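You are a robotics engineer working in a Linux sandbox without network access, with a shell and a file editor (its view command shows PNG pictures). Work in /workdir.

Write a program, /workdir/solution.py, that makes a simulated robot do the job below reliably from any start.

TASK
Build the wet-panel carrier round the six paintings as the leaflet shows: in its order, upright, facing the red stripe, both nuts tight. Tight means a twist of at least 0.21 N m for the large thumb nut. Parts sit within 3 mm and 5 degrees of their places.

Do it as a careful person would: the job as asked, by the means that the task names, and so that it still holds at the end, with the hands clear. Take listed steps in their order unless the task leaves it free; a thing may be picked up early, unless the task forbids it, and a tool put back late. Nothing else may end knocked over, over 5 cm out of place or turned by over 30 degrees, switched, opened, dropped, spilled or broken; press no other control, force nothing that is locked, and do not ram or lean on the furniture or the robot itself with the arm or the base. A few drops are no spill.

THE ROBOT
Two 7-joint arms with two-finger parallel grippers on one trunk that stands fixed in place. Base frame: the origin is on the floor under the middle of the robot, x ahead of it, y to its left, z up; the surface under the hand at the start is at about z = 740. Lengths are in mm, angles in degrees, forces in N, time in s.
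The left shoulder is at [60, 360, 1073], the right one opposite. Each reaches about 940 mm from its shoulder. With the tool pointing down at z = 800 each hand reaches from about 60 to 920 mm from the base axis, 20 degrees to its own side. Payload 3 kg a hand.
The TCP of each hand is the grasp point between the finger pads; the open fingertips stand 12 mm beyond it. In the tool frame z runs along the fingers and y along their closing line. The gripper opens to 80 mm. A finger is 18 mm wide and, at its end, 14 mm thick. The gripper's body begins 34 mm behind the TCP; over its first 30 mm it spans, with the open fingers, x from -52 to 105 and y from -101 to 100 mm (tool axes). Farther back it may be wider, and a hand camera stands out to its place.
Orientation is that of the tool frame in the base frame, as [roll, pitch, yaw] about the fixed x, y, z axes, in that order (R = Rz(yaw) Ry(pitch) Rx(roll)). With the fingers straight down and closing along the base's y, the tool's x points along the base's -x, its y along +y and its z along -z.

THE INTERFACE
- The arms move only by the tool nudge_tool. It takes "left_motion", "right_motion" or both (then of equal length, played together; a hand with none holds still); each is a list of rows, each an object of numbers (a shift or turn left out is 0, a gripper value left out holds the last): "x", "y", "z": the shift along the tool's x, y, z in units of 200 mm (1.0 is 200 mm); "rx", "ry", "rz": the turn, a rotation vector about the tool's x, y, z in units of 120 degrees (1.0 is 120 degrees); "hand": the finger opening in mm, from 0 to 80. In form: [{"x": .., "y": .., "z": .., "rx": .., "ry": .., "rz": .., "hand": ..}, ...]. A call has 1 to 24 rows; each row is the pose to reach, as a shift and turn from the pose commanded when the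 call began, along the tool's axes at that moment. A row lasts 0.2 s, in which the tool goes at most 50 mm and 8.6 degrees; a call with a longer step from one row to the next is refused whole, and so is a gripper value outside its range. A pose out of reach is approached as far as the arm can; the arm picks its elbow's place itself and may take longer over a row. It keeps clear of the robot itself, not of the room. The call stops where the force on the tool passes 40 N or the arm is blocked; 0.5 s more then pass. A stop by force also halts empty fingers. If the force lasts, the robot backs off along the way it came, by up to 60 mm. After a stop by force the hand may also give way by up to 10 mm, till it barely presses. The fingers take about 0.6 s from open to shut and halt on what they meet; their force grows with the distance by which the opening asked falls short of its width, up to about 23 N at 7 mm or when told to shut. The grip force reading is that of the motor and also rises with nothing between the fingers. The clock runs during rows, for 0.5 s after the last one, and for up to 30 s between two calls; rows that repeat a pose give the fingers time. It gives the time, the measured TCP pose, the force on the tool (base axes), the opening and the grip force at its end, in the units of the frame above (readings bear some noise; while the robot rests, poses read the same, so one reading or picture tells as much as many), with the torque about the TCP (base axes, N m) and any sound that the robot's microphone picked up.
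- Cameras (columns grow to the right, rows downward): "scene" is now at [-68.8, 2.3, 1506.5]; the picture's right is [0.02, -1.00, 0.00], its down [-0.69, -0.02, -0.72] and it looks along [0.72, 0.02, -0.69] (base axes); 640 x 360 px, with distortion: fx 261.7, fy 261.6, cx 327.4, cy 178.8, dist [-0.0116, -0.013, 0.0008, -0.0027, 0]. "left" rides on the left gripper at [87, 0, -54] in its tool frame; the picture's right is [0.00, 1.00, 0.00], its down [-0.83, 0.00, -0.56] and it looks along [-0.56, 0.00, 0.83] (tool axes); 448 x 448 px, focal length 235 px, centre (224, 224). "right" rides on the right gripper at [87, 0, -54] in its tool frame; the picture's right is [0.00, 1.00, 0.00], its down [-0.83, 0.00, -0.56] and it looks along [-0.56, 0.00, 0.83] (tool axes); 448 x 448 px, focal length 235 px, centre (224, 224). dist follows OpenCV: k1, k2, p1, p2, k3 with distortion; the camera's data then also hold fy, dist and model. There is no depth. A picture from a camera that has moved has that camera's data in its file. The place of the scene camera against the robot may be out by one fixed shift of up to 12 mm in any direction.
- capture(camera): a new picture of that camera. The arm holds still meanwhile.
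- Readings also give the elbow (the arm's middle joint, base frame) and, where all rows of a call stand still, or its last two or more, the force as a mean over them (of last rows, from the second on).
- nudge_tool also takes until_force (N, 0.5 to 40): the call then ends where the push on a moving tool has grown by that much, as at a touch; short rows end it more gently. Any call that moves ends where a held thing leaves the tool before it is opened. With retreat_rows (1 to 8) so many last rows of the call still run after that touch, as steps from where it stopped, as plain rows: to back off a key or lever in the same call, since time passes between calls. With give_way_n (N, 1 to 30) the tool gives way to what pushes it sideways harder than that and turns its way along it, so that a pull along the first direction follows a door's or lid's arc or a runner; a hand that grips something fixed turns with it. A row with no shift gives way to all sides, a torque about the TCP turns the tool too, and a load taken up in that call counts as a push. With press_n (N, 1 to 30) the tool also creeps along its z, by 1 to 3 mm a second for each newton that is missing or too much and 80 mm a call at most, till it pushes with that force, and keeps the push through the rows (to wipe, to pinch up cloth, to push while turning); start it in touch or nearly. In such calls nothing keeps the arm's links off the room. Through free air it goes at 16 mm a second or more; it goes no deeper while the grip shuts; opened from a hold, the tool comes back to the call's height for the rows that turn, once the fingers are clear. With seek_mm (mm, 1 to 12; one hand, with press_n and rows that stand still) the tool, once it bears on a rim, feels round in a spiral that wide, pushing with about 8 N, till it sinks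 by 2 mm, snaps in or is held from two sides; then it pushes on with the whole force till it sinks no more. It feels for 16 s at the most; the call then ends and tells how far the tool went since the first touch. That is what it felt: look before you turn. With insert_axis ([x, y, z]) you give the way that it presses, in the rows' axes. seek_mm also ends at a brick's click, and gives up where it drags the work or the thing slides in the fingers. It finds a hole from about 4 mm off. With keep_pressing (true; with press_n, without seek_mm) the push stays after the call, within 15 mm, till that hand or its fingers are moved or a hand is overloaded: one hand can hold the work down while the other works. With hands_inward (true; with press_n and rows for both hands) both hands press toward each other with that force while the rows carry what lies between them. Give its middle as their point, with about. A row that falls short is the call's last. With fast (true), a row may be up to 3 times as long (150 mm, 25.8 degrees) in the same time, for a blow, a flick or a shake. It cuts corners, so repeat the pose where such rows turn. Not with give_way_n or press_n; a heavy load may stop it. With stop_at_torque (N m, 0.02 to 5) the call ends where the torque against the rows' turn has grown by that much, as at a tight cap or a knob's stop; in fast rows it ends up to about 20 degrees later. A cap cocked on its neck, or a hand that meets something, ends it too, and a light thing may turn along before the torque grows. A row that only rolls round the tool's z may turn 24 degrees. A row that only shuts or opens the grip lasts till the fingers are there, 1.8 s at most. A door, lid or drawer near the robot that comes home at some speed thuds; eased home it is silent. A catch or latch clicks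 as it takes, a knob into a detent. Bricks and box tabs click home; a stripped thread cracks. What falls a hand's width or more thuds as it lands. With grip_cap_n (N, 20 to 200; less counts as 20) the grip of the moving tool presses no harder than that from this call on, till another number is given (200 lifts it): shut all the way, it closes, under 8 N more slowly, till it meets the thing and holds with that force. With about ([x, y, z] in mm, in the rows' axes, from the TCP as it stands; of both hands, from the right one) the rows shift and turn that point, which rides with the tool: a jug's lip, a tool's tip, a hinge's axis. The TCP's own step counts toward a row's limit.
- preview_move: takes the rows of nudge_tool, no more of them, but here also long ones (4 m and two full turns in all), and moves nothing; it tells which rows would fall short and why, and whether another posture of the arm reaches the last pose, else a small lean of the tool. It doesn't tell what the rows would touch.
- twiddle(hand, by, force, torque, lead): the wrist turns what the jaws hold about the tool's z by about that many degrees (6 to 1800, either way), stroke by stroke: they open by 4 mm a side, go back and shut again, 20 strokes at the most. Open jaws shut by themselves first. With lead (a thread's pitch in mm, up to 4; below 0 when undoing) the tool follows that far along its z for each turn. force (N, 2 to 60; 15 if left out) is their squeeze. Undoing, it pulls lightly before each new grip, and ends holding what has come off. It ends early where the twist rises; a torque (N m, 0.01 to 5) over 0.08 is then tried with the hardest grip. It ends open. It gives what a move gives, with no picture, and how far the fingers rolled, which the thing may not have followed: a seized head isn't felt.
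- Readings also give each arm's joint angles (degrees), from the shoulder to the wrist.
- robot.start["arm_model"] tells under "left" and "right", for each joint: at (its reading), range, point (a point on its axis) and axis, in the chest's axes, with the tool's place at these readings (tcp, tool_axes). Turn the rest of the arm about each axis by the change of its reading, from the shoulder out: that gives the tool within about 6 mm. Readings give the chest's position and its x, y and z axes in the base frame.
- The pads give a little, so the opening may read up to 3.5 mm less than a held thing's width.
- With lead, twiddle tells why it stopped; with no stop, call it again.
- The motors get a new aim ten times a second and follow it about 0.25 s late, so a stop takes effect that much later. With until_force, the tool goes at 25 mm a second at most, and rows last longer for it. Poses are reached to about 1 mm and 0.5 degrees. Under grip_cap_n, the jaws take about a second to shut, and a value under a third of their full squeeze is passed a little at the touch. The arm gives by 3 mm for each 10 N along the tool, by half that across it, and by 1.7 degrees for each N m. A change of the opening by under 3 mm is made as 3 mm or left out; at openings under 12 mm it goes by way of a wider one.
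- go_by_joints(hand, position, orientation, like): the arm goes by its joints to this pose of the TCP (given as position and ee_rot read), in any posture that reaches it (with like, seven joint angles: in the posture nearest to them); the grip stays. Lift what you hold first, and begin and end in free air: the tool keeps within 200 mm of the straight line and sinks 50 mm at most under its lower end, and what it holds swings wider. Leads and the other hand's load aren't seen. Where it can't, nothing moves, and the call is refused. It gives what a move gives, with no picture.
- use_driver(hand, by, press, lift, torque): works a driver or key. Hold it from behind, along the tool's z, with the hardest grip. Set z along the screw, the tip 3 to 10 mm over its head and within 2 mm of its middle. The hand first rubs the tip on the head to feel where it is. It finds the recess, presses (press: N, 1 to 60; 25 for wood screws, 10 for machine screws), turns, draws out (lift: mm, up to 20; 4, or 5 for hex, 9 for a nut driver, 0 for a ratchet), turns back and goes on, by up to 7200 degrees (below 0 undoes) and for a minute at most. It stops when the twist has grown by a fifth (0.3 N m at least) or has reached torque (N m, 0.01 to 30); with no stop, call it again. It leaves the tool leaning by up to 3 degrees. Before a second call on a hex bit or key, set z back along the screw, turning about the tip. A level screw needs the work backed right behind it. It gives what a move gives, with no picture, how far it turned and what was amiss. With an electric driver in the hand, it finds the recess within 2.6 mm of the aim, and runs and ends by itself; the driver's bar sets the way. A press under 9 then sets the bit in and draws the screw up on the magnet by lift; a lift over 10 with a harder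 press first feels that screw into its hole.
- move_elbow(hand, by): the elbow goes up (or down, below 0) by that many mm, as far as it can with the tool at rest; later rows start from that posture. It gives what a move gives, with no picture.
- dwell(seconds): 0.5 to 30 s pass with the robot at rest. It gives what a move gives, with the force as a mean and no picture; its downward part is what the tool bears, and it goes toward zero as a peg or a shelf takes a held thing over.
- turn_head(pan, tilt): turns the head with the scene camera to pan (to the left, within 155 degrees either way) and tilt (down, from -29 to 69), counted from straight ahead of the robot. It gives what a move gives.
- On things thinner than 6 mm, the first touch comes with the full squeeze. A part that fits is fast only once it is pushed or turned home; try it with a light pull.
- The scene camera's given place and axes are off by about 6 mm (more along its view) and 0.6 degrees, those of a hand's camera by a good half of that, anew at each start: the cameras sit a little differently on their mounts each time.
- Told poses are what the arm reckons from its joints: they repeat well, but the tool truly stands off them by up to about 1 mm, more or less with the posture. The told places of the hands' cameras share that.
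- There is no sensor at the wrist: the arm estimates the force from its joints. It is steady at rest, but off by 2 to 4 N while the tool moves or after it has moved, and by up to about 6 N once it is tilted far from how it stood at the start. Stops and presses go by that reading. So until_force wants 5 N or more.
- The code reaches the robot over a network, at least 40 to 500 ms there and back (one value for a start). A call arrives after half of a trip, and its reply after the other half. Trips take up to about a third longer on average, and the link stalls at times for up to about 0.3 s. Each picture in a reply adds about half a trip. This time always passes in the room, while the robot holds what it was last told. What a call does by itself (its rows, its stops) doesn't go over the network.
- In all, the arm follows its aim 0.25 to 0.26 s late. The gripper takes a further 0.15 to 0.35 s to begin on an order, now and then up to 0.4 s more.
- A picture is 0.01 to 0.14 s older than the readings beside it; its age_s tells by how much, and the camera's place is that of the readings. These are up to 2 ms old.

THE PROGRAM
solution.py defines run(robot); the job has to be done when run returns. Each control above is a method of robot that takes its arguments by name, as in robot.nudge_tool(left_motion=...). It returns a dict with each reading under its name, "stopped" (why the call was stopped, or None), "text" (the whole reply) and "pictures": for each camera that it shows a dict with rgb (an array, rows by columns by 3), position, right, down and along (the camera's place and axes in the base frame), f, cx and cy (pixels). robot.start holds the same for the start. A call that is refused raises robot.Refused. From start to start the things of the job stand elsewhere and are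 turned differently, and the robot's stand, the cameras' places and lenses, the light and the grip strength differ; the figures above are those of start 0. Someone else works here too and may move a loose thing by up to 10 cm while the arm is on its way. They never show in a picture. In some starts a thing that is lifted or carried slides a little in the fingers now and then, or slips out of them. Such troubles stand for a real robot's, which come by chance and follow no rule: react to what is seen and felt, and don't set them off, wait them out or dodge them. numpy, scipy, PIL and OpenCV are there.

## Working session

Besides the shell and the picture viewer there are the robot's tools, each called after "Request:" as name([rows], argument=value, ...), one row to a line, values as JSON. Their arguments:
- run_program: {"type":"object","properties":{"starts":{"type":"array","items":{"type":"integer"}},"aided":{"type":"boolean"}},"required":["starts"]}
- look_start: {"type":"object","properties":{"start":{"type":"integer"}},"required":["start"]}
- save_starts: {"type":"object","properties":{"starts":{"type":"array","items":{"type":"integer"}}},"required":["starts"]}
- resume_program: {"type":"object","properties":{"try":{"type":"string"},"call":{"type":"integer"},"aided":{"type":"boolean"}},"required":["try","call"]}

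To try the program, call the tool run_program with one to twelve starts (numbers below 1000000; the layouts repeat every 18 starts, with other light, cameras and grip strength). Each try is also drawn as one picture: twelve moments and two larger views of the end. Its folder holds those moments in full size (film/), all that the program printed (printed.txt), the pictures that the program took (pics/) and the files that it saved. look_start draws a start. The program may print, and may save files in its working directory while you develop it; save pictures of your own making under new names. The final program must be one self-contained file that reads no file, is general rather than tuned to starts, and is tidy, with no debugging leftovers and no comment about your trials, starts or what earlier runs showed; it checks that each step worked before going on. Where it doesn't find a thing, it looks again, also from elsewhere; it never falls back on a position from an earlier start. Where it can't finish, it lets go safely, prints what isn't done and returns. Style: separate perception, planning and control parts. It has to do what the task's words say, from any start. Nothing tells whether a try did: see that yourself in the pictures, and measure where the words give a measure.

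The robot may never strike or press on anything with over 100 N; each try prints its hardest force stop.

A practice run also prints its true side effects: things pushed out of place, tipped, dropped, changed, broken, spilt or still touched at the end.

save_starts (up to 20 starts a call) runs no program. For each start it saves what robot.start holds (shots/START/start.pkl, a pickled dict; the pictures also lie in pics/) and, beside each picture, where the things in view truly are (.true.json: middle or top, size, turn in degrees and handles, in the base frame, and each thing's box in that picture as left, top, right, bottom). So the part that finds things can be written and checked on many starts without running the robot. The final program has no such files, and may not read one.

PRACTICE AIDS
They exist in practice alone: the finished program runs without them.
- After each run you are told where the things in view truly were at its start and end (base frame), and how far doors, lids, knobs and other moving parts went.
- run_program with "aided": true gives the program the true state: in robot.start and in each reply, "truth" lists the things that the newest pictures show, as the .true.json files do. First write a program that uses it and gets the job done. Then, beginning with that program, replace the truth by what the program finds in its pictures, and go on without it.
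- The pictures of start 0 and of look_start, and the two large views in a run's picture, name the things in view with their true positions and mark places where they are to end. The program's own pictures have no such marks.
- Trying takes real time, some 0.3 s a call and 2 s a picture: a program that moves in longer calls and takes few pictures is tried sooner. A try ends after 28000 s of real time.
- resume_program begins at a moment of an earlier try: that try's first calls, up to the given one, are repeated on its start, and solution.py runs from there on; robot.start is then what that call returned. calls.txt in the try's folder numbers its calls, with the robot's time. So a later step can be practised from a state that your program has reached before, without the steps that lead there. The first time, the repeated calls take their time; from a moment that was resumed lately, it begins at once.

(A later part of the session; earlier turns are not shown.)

```bash
cd /workdir; ls; wc -l src/*.py; cat dev/mk.sh; cat src/a_model.py
```

```text
__pycache__
dev
pics
runs
shots
solution.py
src
start0
tmp
   331 src/a_model.py
   281 src/b_vision.py
   413 src/c_finding.py
   232 src/d_geometry.py
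   389 src/e_planning.py
   154 src/f_control.py
   182 src/g_bench.py
   469 src/h_job.py
  2451 total
#!/bin/bash
cd /workdir; cat src/[a-z]_*.py dev/x.py "$@" > solution.py; python -m py_compile solution.py
"""Builds the wet-panel carrier round its six paintings, as the leaflet shows.

Parts of the program:
  models      the shapes of the parts and of the hand
  perception  finds the parts in pictures and fits their poses to the edges seen
  planning    reach, clearance and the choice of grips and of the place to work at
  control     arm and gripper moves
  the job     the leaflet's steps, each one checked before the next begins

Lengths are in mm and angles in degrees, unless a name or a comment says otherwise.
"""
import copy
import itertools
from collections import Counter, namedtuple

import cv2
import numpy as np
from scipy.ndimage import gaussian_filter1d, map_coordinates
from scipy.optimize import linear_sum_assignment
from scipy.spatial import cKDTree
from scipy.spatial.transform import Rotation

# =====================================================================================
# Models
# =====================================================================================

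X, Y, Z = np.eye(3)
HANDS = ("left", "right")
TABLE = 740.0


def unit(v):
    return v / np.linalg.norm(v, axis=-1, keepdims=True)


def wrap(angle, period=360.0):
    return (angle + period / 2) % period - period / 2


def frame(x=0.0, y=0.0, z=0.0, yaw=0.0, pitch=0.0, roll=0.0):
    angles = np.radians([yaw, pitch, roll])
    (cy, cp, cr), (sy, sp, sr) = np.cos(angles).tolist(), np.sin(angles).tolist()
    return np.array([[cy * cp, cy * sp * sr - sy * cr, cy * sp * cr + sy * sr, x],
                     [sy * cp, sy * sp * sr + cy * cr, sy * sp * cr - cy * sr, y],
                     [-sp, cp * sr, cp * cr, z], [0, 0, 0, 1]])


def from_twist(twist):
    """Pose from a shift and a rotation vector (degrees)."""
    pose = np.eye(4)
    pose[:3, :3] = Rotation.from_rotvec(twist[3:], degrees=True).as_matrix()
    pose[:3, 3] = twist[:3]
    return pose


def to_twist(pose):
    return np.r_[pose[:3, 3], Rotation.from_matrix(pose[:3, :3]).as_rotvec(degrees=True)]


def inverse(pose):
    back = np.eye(4)
    back[:3, :3] = pose[:3, :3].T
    back[:3, 3] = -pose[:3, :3].T @ pose[:3, 3]
    return back


def apply(pose, points):
    return np.asarray(points, float) @ pose[:3, :3].T + pose[:3, 3]


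def yaw_of(pose):
    return np.degrees(np.arctan2(pose[1, 0], pose[0, 0]))


def tilt_of(pose):
    """Angle between a part's own upward axis and the vertical."""
    return np.degrees(np.arccos(np.clip(pose[2, 2], -1, 1)))


def upright(pose):
    return frame(*pose[:3, 3], yaw_of(pose))


def raised(pose, height):
    return frame(z=height) @ pose


class Shape:
    """A part as solid boxes, which hide things, and short pieces of edge, which show in pictures.

    A piece has a middle, a direction, a length, the way to its darker side if that is
    known, and a radius if it is the axis of a round bar, of which the outline shows.
    """

    PIECE = 11.0

    def __init__(self):
        self.boxes = np.zeros((0, 2, 3))
        self.pieces = np.zeros((0, 11))
        self.outer = None

    def solid(self, low, high):
        self.boxes = np.concatenate([self.boxes, [np.sort([low, high], axis=0)]])
        return self

    def edge(self, start, end, dark=(0, 0, 0), radius=0.0):
        start, end = np.array(start, float), np.array(end, float)
        length = np.linalg.norm(end - start)
        count = int(np.ceil(length / self.PIECE))
        rows = [np.r_[start + (end - start) * (i + 0.5) / count, (end - start) / length, length / count, dark, radius]
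                for i in range(count)]
        self.pieces = np.vstack([self.pieces, rows])
        return self

    def outline(self, corners, dark_inside=False):
        corners = np.array(corners, float)
        for start, end in zip(corners, np.roll(corners, -1, axis=0)):
            self.edge(start, end, unit(corners.mean(0) - (start + end) / 2) * dark_inside)
        return self

    def rectangle(self, x0, x1, y0, y1, z, dark_inside=False):
        return self.outline([(x0, y0, z), (x1, y0, z), (x1, y1, z), (x0, y1, z)], dark_inside)

    def circle(self, x, y, z, radius, count, dark_inside=False):
        angles = np.arange(count) * 2 * np.pi / count
        reach = radius * (1 + 1 / np.cos(np.pi / count)) / 2
        return self.outline([(x + reach * np.cos(a), y + reach * np.sin(a), z) for a in angles], dark_inside)

    def block(self, x0, x1, y0, y1, z0, z1):
        self.solid((x0, y0, z0), (x1, y1, z1))
        self.rectangle(x0, x1, y0, y1, z0).rectangle(x0, x1, y0, y1, z1)
        for x, y in itertools.product((x0, x1), (y0, y1)):
            self.edge((x, y, z0), (x, y, z1))
        return self

    def round_bar(self, start, end, radius):
        return self.edge(start, end, radius=radius).edge(start, end, radius=-radius)

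    def within(self, *boxes):
        """Sets the boxes that a hand has to keep clear of, where they differ from the solid ones."""
        self.outer = np.array(boxes, float)
        return self

    @property
    def hull(self):
        return self.boxes if self.outer is None else self.outer

    @property
    def bounds(self):
        return self.boxes[:, 0].min(0), self.boxes[:, 1].max(0)


# Each part has its origin in the middle of the face that it stands on. The floor's stripe and the
# painted side of a panel look along -y, the grooves of a wall along +x.
FLOOR_TOP = 15.0
ROD_X, ROD_TOP = 101.0, 153.0
WALL_X = 77.6
WALL_HEIGHT, TENON = 108.0, 9.0
GROOVE_Y = 63.0 - 18.0 * np.arange(8)
GROOVE_WIDTH, GROOVE_MOUTH, GROOVE_DEPTH = 4.9, 6.2, 6.0
PAINTING_HEIGHT, GUARD_HEIGHT = 100.0, 36.0
BAR_HEIGHT, BAR_PAD, PLATE_HEIGHT, HANDLE_HEIGHT, NUT_HEIGHT = 12.0, 4.0, 5.0, 55.0, 14.0
GRIP_RADIUS, GRIP_HEIGHT = 6.2, 46.5
BAR_SEAT, HANDLE_SEAT, NUT_SEAT, THREAD_START = 119.0, 131.0, 136.0, 143.0
STAND_HEIGHT = 16.0
SLOT_Y, SLOT_FLOOR = (-80.0, -40.0, 20.0, 80.0), 5.0


def floor_shape():
    shape = Shape().block(-116, 116, -83, 83, 0, FLOOR_TOP)
    for side in (-1, 1):
        shape.rectangle(side * WALL_X - 4.35, side * WALL_X + 4.35, -50.3, 50.3, FLOOR_TOP, dark_inside=True)
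        shape.solid((side * ROD_X - 2.1, -2.1, FLOOR_TOP), (side * ROD_X + 2.1, 2.1, ROD_TOP))
        shape.round_bar((side * ROD_X, 0, FLOOR_TOP), (side * ROD_X, 0, ROD_TOP - 2), 3.0)
    shape.edge((-60, -74, FLOOR_TOP), (60, -74, FLOOR_TOP), dark=-Y)
    return shape.within(shape.boxes[0], *[((x - 5, -5, 0), (x + 5, 5, ROD_TOP)) for x in (-ROD_X, ROD_X)])


def wall_shape():
    root = 8 - GROOVE_DEPTH
    shape = Shape().solid((-8, -76, 0), (root, 76, WALL_HEIGHT)).block(-4, 4, -50, 50, -TENON, 0)
    limits = np.r_[-76, np.sort(np.r_[GROOVE_Y - GROOVE_WIDTH / 2, GROOVE_Y + GROOVE_WIDTH / 2]), 76]
    for z in (0, WALL_HEIGHT):
        shape.edge((-8, -76, z), (-8, 76, z)).edge((-8, -76, z), (8, -76, z)).edge((-8, 76, z), (8, 76, z))
    for y in (-76, 76):
        shape.edge((-8, y, 0), (-8, y, WALL_HEIGHT))
    for y0, y1 in limits.reshape(-1, 2):
        shape.solid((root, y0, 0), (8, y1, WALL_HEIGHT))
        shape.edge((8, y0, 0), (8, y1, 0)).edge((8, y0, WALL_HEIGHT), (8, y1, WALL_HEIGHT))
        for y, outward in ((y0, -Y), (y1, Y)):
            shape.edge((8, y, 0), (8, y, WALL_HEIGHT))
            if abs(y) < 76:
                lip = y - outward[1] * (GROOVE_MOUTH - GROOVE_WIDTH) / 2
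                shape.edge((root, lip, WALL_HEIGHT), (8, lip, WALL_HEIGHT), dark=outward)
    for y in GROOVE_Y:
        shape.edge((root, y - GROOVE_WIDTH / 2, WALL_HEIGHT), (root, y + GROOVE_WIDTH / 2, WALL_HEIGHT), dark=X)
    return shape.within(((-8, -76, 0), (8, 76, WALL_HEIGHT)), ((-4, -50, -TENON), (4, 50, 0)))


def bar_shape():
    shape = Shape().block(-116, 116, -24, 24, BAR_PAD, BAR_HEIGHT).solid((-60, -18, 0), (60, 18, BAR_PAD))
    for side in (-1, 1):
        shape.circle(side * ROD_X, 0, BAR_HEIGHT, 3.8, 8)
    return shape


def handle_shape():
    """Little but the plate's ends tells where the handle lies along its length, so they count several times."""
    shape = Shape().solid((-116, -13, 0), (116, 13, PLATE_HEIGHT)).rectangle(-116, 116, -13, 13, PLATE_HEIGHT)
    axis = GRIP_HEIGHT
    shape.round_bar((-34, 0, axis), (34, 0, axis), GRIP_RADIUS).solid((-50, -4.9, axis - 4.9), (50, 4.9, axis + 4.9))
    for side in (-1, 1):
        shape.edge((-116, side * 13, 0), (116, side * 13, 0)).circle(side * ROD_X, 0, PLATE_HEIGHT, 3.8, 8)
        for _ in range(3):
            shape.edge((side * 116, -13, PLATE_HEIGHT), (side * 116, 13, PLATE_HEIGHT))
        shape.solid((side * 44, -6, PLATE_HEIGHT), (side * 57, 6, axis))
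    return shape.within(shape.boxes[0], ((-57, -7, 0), (57, 7, HANDLE_HEIGHT)))


def nut_shape():
    shape = Shape().solid((-12.8, -5.3, 0), (12.8, 5.3, NUT_HEIGHT)).solid((-5.3, -12.8, 0), (5.3, 12.8, NUT_HEIGHT))
    shape.solid((-9.8, -9.8, 0), (9.8, 9.8, NUT_HEIGHT))
    shape.circle(0, 0, NUT_HEIGHT, 3.0, 8, dark_inside=True).circle(0, 0, NUT_HEIGHT, 13.8, 16).circle(0, 0, 4, 13.8, 16)
    return shape.round_bar((0, 0, 5), (0, 0, NUT_HEIGHT - 1), 14.0).within(((-14, -14, 0), (14, 14, NUT_HEIGHT)))


def leaflet_shape():
    sheet, shape = frame(0, -97, 0, roll=-30), Shape()
    for x0, x1, low, high in ((-210, 210, 8, 305), (93, 190, 18, 85)):
        shape.outline(apply(sheet, [(x0, 0, low), (x1, 0, low), (x1, 0, high), (x0, 0, high)]))
    for height in (100, 188):
        shape.edge(*apply(sheet, [(-200, 0, height), (200, 0, height)]))
    steps = apply(sheet, np.linspace(0, 310, 9)[:, None] * Z)
    for lower, upper in zip(steps, steps[1:]):
        shape.solid((-208, upper[1] + 2, lower[2]), (208, 97, upper[2] - 6))
    return shape.within(*[((-214, lower[1], lower[2]), (214, 97, upper[2])) for lower, upper in zip(steps, steps[1:])])


PANELS, LONG = ("guard", "painting"), ("bar", "handle")
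SHAPES = {
    "leaflet": leaflet_shape(),
    "floor": floor_shape(),
    "wall": wall_shape(),
    "guard": Shape().block(-75, 75, -2, 2, 0, GUARD_HEIGHT),
    "painting": Shape().block(-75, 75, -2, 2, 0, PAINTING_HEIGHT),
    "bar": bar_shape(),
    "handle": handle_shape(),
    "nut": nut_shape(),
    "stand": Shape().block(-22, 22, -65, 65, 0, STAND_HEIGHT),
    "rack": Shape().block(-60, 60, -95, 95, 0, 20),
}

# The hand camera in the tool frame: picture's right, picture's down, line of sight, place.
CAMERA_MOUNT = np.array([[0, -0.8274, -0.5616, 86.6], [1, 0, 0, 0], [0, -0.5616, 0.8274, -53.6], [0, 0, 0, 1]])


def finger_boxes(gap):
    """The two fingers in the tool frame: pads, sloping shanks and roots."""
    boxes = []
    for side in (-1, 1):
        for half, inner, outer, top, bottom in ((9.2, 0, 14.5, -8, 12), (10, 4, 21, -16, -6), (11, 8, 28, -25, -14), (13, 8, 38, -46, -23)):
            boxes.append(np.sort([(-half, side * (gap / 2 + inner), top), (half, side * (gap / 2 + outer), bottom)], 0))
    return np.array(boxes)


# Palm (lower and upper), wrist, camera and the camera's strut.
PALM_BOXES = np.array([[(-21, -102, -60), (21, 102, -34)], [(-31, -102, -112), (31, 102, -60)],
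                       [(-48, -66, -215), (48, 66, -104)], [(74, -16, -86), (113, 16, -46)],
                       [(25, -8, -102), (90, 8, -62)]], float)


class Posed:
    """Something whose pose can be fitted by twists about its own axes, or about the pads if it is held."""

    held = False

    def shift(self, twist):
        if self.held:
            self.pose = pads(self.pose) @ from_twist(twist) @ inverse(pads(self.pose)) @ self.pose
        else:
            self.pose = self.pose @ from_twist(twist)

    def shift_since(self, pose):
        return to_twist(inverse(pads(pose)) @ self.pose @ inverse(pose) @ pads(pose) if self.held else inverse(pose) @ self.pose)


def pads(pose):
    """The tool's frame, turned about the closing line till its z points to the foot of a part held at this pose."""
    return frame(pitch=np.degrees(np.arctan2(-pose[0, 2], -pose[2, 2])))


class Part(Posed):
    """A thing on the table: its pose counts from its parent, which is another part, a hand's name or None."""

    def __init__(self, kind, pose, parent=None, name=None):
        self.kind, self.shape, self.pose, self.parent = kind, SHAPES[kind], pose, parent
        self.name = name or kind

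    def __deepcopy__(self, memo):
        return Part(self.kind, self.pose, copy.deepcopy(self.parent, memo), self.name)

    def world(self, tools=None):
        """Pose in the base frame; tools gives the poses of the hands by name."""
        if self.parent is None:
            return self.pose
        if isinstance(self.parent, Part):
            return self.parent.world(tools) @ self.pose
        return tools[self.parent] @ self.pose

    def attach(self, parent, tools=None):
        """Let the part ride with another parent from now on, where it is."""
        pose = self.world(tools)
        self.parent, self.pose = parent, np.eye(4)
        self.pose = inverse(self.world(tools)) @ pose

    @property
    def held(self):
        return self.parent in HANDS

    @property
    def holder(self):
        """The name of the hand that carries the part, or None."""
        return self.parent.holder if isinstance(self.parent, Part) else self.parent

    @property
    def base(self):
        """The part that stands on the table and bears this one."""
        return self.parent.base if isinstance(self.parent, Part) else self

    def rides_on(self, other):
        return self is other or (isinstance(self.parent, Part) and self.parent.rides_on(other))
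```

```bash
cd /workdir; cat src/b_vision.py
```

```text
# =====================================================================================
# Perception: fitting poses to edges
# =====================================================================================

class Camera(Posed):
    """What has been learnt about how a camera sits on its mount, as a pose in its told frame."""

    def __init__(self, name):
        self.name, self.pose = name, np.eye(4)


class View(Posed):
    """One picture, with the state of both hands at its time."""

    def __init__(self, camera, picture, tools, gaps):
        self.camera, self.tools, self.gaps = camera, dict(tools), dict(gaps)
        self.focal = np.array([picture["f"], picture.get("fy", picture["f"])], float)
        self.centre = np.array([picture["cx"], picture["cy"]], float) - 0.5
        rgb = np.asarray(picture["rgb"])
        if "dist" in picture:
            matrix = np.array([[self.focal[0], 0, self.centre[0]], [0, self.focal[1], self.centre[1]], [0, 0, 1]])
            rgb = cv2.undistort(rgb, matrix, np.asarray(picture["dist"], float))
        self.rgb = rgb.astype(np.float32)
        self.size = np.array(rgb.shape[1::-1])
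        self.told = camera_pose(picture)
        self.pose = np.eye(4)
        self.free = np.ones(rgb.shape[:2], bool)
        if camera.name in HANDS:
            self.tools[camera.name] = self.told @ inverse(CAMERA_MOUNT)
            self._mask_fingers()

    @property
    def eye(self):
        """The camera's pose: as told, with the mount's correction and this picture's own."""
        return self.told @ self.camera.pose @ self.pose

    def project(self, points, eye=None):
        local = apply(inverse(self.eye if eye is None else eye), points)
        depth = np.maximum(local[..., 2], 1.0)
        return local[..., :2] / depth[..., None] * self.focal + self.centre, depth

    def shows(self, pixels, margin=3):
        inside = ((pixels >= margin) & (pixels < self.size - 1 - margin)).all(-1)
        index = np.where(inside[..., None], np.round(pixels), 0).astype(int)
        return inside & self.free[index[..., 1], index[..., 0]]

    def sample(self, pixels, image=None):
        flat = np.asarray(pixels, np.float32).reshape(len(pixels), -1, 2)
        values = cv2.remap(self.rgb if image is None else image, flat[..., 0], flat[..., 1], cv2.INTER_LINEAR,
                           borderMode=cv2.BORDER_REPLICATE)
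        return values.reshape(pixels.shape[:-1] + values.shape[2:])

    def _mask_fingers(self):
        mask = np.zeros(self.free.shape, np.uint8)
        for box in finger_boxes(self.gaps[self.camera.name]):
            pixels, _ = self.project(box_corners(box), CAMERA_MOUNT @ self.camera.pose)
            cv2.fillConvexPoly(mask, cv2.convexHull(np.round(pixels).astype(np.int32)), 1)
        mask[-40:] = 1
        self.free = cv2.dilate(mask, np.ones((7, 7), np.uint8)) == 0


def camera_pose(picture):
    pose = np.eye(4)
    pose[:3, :3] = Rotation.from_matrix(np.column_stack([picture[k] for k in ("right", "down", "along")])).as_matrix()
    pose[:3, 3] = picture["position"]
    return pose


def box_corners(box):
    return np.array(list(itertools.product(*box.T)))


def hidden(points, view, parts):
    """Which of the points lie behind a part or behind the other hand."""
    solids = [(part.world(view.tools), part.shape.boxes) for part in parts]
    solids += [(view.tools[hand], np.concatenate([finger_boxes(view.gaps[hand]), PALM_BOXES]))
               for hand in HANDS if hand != view.camera.name]
    blocked = np.zeros(len(points), bool)
    for pose, boxes in solids:
        back = inverse(pose)
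        start = apply(back, points)
        ray = apply(back, view.eye[:3, 3]) - start
        ray[np.abs(ray) < 1e-6] = 1e-6
        hull = np.array([[boxes[:, 0].min(0), boxes[:, 1].max(0)]])
        near = np.flatnonzero(crosses(start, ray, hull) & ~blocked)
        blocked[near] = crosses(start[near], ray[near], boxes + [[0.15], [-0.15]])
    return blocked


def crosses(start, ray, boxes):
    ends = (boxes[None] - start[:, None, None]) / ray[:, None, None]
    enter, leave = ends.min(2).max(2), ends.max(2).min(2)
    return ((enter < leave) & (leave > 0) & (enter < 1)).any(1)


class Edges:
    """The pieces of edge that a view should show, and the contrast found across each of them."""

    STEP = 0.5

    def __init__(self, view, parts, scene, reach):
        self.view, self.parts = view, parts
        eye = view.eye[:3, 3]
        columns = []
        for index, part in enumerate(parts):
            pose, pieces = part.world(view.tools), part.shape.pieces
            middle, along = apply(pose, pieces[:, :3]), pieces[:, 3:6] @ pose[:3, :3].T
            middle += pieces[:, 10:] * unit(np.cross(along, eye - middle) + 1e-9)
            columns.append(np.c_[middle, along * pieces[:, 6:7], pieces[:, 7:10] @ pose[:3, :3].T,
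                                 apply(inverse(pose), middle), np.full(len(pieces), index)])
        table = np.vstack(columns)
        pixel, depth = view.project(table[:, :3])
        span = view.project(table[:, :3] + table[:, 3:6] / 2)[0] - view.project(table[:, :3] - table[:, 3:6] / 2)[0]
        length = np.linalg.norm(span, axis=1)
        keep = np.flatnonzero((depth > 25) & (length > 1.5) & view.shows(pixel - span * 0.4) & view.shows(pixel + span * 0.4))
        for shift in (-0.3, 0.3):
            keep = keep[~hidden(table[keep, :3] + shift * table[keep, 3:6], view, scene)]
        table, self.pixel, span, length = table[keep], pixel[keep], span[keep], length[keep]
        self.local, self.owner = table[:, 9:12], table[:, 12].astype(int)
        self.normal = span[:, ::-1] * [1, -1] / length[:, None]
        self.offsets = np.arange(-reach, reach + 0.1, self.STEP)
        self.weight = np.minimum(length / 8, 1.0)
        self.contrast = np.zeros((len(keep), len(self.offsets)))
        if len(keep):
            self.weight *= np.where(self._crowded(), 0.15, 1.0)
            darker = ((view.project(table[:, :3] + table[:, 6:9])[0] - self.pixel) * self.normal).sum(1)
            self.contrast = self._contrast(span, np.sign(np.round(darker, 2)))

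    def _crowded(self):
        """Pieces that run so close beside another that the two blur into one."""
        first, second = cKDTree(self.pixel).query_pairs(9.0, output_type="ndarray").T
        across = np.abs(((self.pixel[first] - self.pixel[second]) * self.normal[first]).sum(1))
        close = (np.abs((self.normal[first] * self.normal[second]).sum(1)) > 0.95) & (across < 2.6) & (across > 0.15)
        crowded = np.zeros(len(self.pixel), bool)
        crowded[first[close]] = crowded[second[close]] = True
        return crowded

    def _contrast(self, span, darker):
        offsets = np.arange(self.offsets[0] - 2.5, self.offsets[-1] + 2.6, self.STEP)
        grid = (self.pixel[:, None, None] + offsets[None, :, None, None] * self.normal[:, None, None]
                + np.linspace(-0.38, 0.38, 7)[None, None, :, None] * span[:, None, None])
        profile = self.view.sample(grid).mean(2)
        slope = gaussian_filter1d(profile, 0.6 / self.STEP, axis=1, order=1)[:, 5:-5] / self.STEP
        light, warm, green = np.moveaxis(slope @ OPPONENT, -1, 0)
        contrast = np.sqrt(light ** 2 + warm ** 2 + green ** 2)
        contrast *= np.where(light * darker[:, None] > 0, 0.2, 1.0)
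        return contrast * np.sqrt(150 / (profile.mean((1, 2))[:, None] + 25))

    def misfit(self):
        """Where the pieces are now expected, as offsets from where they were looked for, and in the room."""
        points = np.zeros_like(self.local)
        for index, part in enumerate(self.parts):
            mine = self.owner == index
            points[mine] = apply(part.world(self.view.tools), self.local[mine])
        return ((self.view.project(points)[0] - self.pixel) * self.normal).sum(1), points

    def jacobian(self, points, item):
        """Change of those offsets with a twist of a part, a camera's mount or a view."""
        view, eye = self.view, self.view.eye
        local = apply(inverse(eye), points)
        scaled = self.normal * view.focal / local[:, 2:]
        gradient = np.c_[scaled, -(scaled * local[:, :2]).sum(1) / local[:, 2]] @ eye[:3, :3].T
        if isinstance(item, Part):
            pose = view.tools[item.parent] @ pads(item.pose) if item.held else item.world(view.tools)
            gradient *= np.array([part.rides_on(item) for part in self.parts])[self.owner][:, None]
        else:
            pose = eye
            gradient *= -float(item is view or item is view.camera)
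        return np.c_[gradient @ pose[:3, :3], np.radians(np.cross(points - pose[:3, 3], gradient)) @ pose[:3, :3]]

    def nearest(self, expected, tolerance):
        """Offset and sureness of the edge in the picture that best answers each piece."""
        contrast = self.contrast
        peak = (contrast[:, 1:-1] >= contrast[:, :-2]) & (contrast[:, 1:-1] > contrast[:, 2:])
        closeness = np.exp(-0.5 * ((self.offsets[1:-1] - expected[:, None]) / tolerance) ** 2)
        best = np.argmax(peak * np.sqrt(contrast[:, 1:-1]) * sureness(contrast[:, 1:-1]) * closeness, axis=1) + 1
        rows = np.arange(len(best))
        before, at, after = (contrast[rows, best + k] for k in (-1, 0, 1))
        fine = np.clip(0.5 * (after - before) / np.maximum(2 * at - before - after, 1e-6), -0.5, 0.5)
        return self.offsets[best] + fine * self.STEP, sureness(at) * peak[rows, best - 1]


OPPONENT = np.array([[0.33, 0.8, 0.6], [0.34, 0.0, -1.2], [0.33, -0.8, 0.6]], np.float32)


def sureness(contrast):
    return contrast ** 2 / (contrast ** 2 + 25.0)


def moving_parts(scene, items):
    return [part for part in scene if any(part.rides_on(item) for item in items)]


def search(views, scene, part, spans, steps):
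    """Moves the part to the best pose on a grid of twists in its own frame."""
    axes = [np.arange(-round(span / step), round(span / step) + 1) * step if span else [0.0]
            for span, step in zip(spans, steps)]
    twists = np.array(list(itertools.product(*axes)), np.float32)
    total = np.zeros(len(twists))
    for view in views:
        probe = Edges(view, moving_parts(scene, [part]), scene, 1)
        if not len(probe.pixel):
            continue
        rates = np.abs(probe.jacobian(probe.misfit()[1], part))
        edges = Edges(view, probe.parts, scene, int(np.clip(np.percentile(rates @ spans, 90) + 2, 4, 45)))
        rates = edges.jacobian(edges.misfit()[1], part).astype(np.float32) / edges.STEP
        blur = max(np.median(np.abs(rates) @ (np.array(steps) * (np.array(spans) > 0))) * 0.25, 0.7)
        answer = gaussian_filter1d(sureness(edges.contrast / 1.5), blur, axis=1)
        answer = (answer - answer.mean(1, keepdims=True)) * edges.weight[:, None]
        answer[:, [0, -1]] = 0
        last = answer.shape[1] - 1
        for piece, rate in zip(answer, rates):
            total += piece[np.clip(twists @ rate + (last / 2 + 0.5), 0, last).astype(int)]
    part.shift(twists[np.argmax(total - 1e-6 * np.abs(twists).sum(1))].astype(float))


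def refine(views, scene, freedoms, steady=(), tolerances=(2.0, 1.0, 0.7)):
    """Fits poses to the edges. freedoms gives, for each part, camera or view, how far its six values may be off.

    Parts in steady are taken as known and help to place the cameras.
    Returns the standard error left in each of those values.
    """
    items = list(freedoms)
    parts = moving_parts(scene, [item for item in items if isinstance(item, Part)] + list(steady))
    starts = [item.pose for item in items]
    spread = np.concatenate([freedoms[item] for item in items]).astype(float)
    loose = spread > 0
    prior = 1 / spread[loose] ** 2
    for tolerance in tolerances:
        all_edges = [Edges(view, parts, scene, int(2.5 * tolerance + 2)) for view in views]
        for _ in range(3):
            matrix = np.diag(prior)
            vector = -prior * np.concatenate([item.shift_since(start) for start, item in zip(starts, items)])[loose]
            for edges in all_edges:
                if not len(edges.pixel):
                    continue
                expected, points = edges.misfit()
                found, sure = edges.nearest(expected, tolerance * 1.5)
                error = found - expected
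                weight = edges.weight * sure / (1 + (error / (0.7 * tolerance)) ** 2) ** 2 / 0.5 ** 2
                rates = np.hstack([edges.jacobian(points, item) for item in items])[:, loose]
                matrix += rates.T @ (rates * weight[:, None])
                vector += rates.T @ (weight * error)
            step = np.zeros(len(spread))
            step[loose] = np.linalg.solve(matrix, vector)
            for item, twist in zip(items, step.reshape(-1, 6)):
                item.shift(twist)
    errors = np.zeros(len(spread))
    errors[loose] = np.sqrt(np.diag(np.linalg.inv(matrix)))
    return dict(zip(items, errors.reshape(-1, 6)))


def support(views, scene, part):
    """The share of a part's edges that the views bear out, and how many pieces of edge they should show."""
    agreed = expected = 0.0
    for view in views:
        edges = Edges(view, [part], scene, 3)
        if len(edges.pixel):
            found, sure = edges.nearest(np.zeros(len(edges.pixel)), 1.0)
            agreed += (edges.weight * np.minimum(1.4 * sure, 1) * np.exp(-0.5 * (found / 0.8) ** 2)).sum()
            expected += edges.weight.sum()
    return agreed / max(expected, 1.0), expected


def evidence(views, scene, part):
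    """How many more of a part's pieces of edge the views bear out than belie."""
    share, amount = support(views, scene, part)
    return (2 * share - 1) * amount


def search_along(views, scene, part):
    """Fits a long part that may also have been moved along its length."""
    start, answers = part.pose, []
    for shift in range(-108, 109, 12):
        part.pose = start @ frame(x=shift)
        search(views, scene, part, (7, 5, 0, 0, 0, 3), (0.7, 1, 1, 1, 1, 0.6))
        refine(views, scene, {part: (2, 2, 0, 0, 0, 2)}, tolerances=(1.5, 1.0))
        answers.append((evidence(views, scene, part) - 4 * (shift != 0), part.pose))
    part.pose = max(answers, key=lambda answer: answer[0])[1]
```

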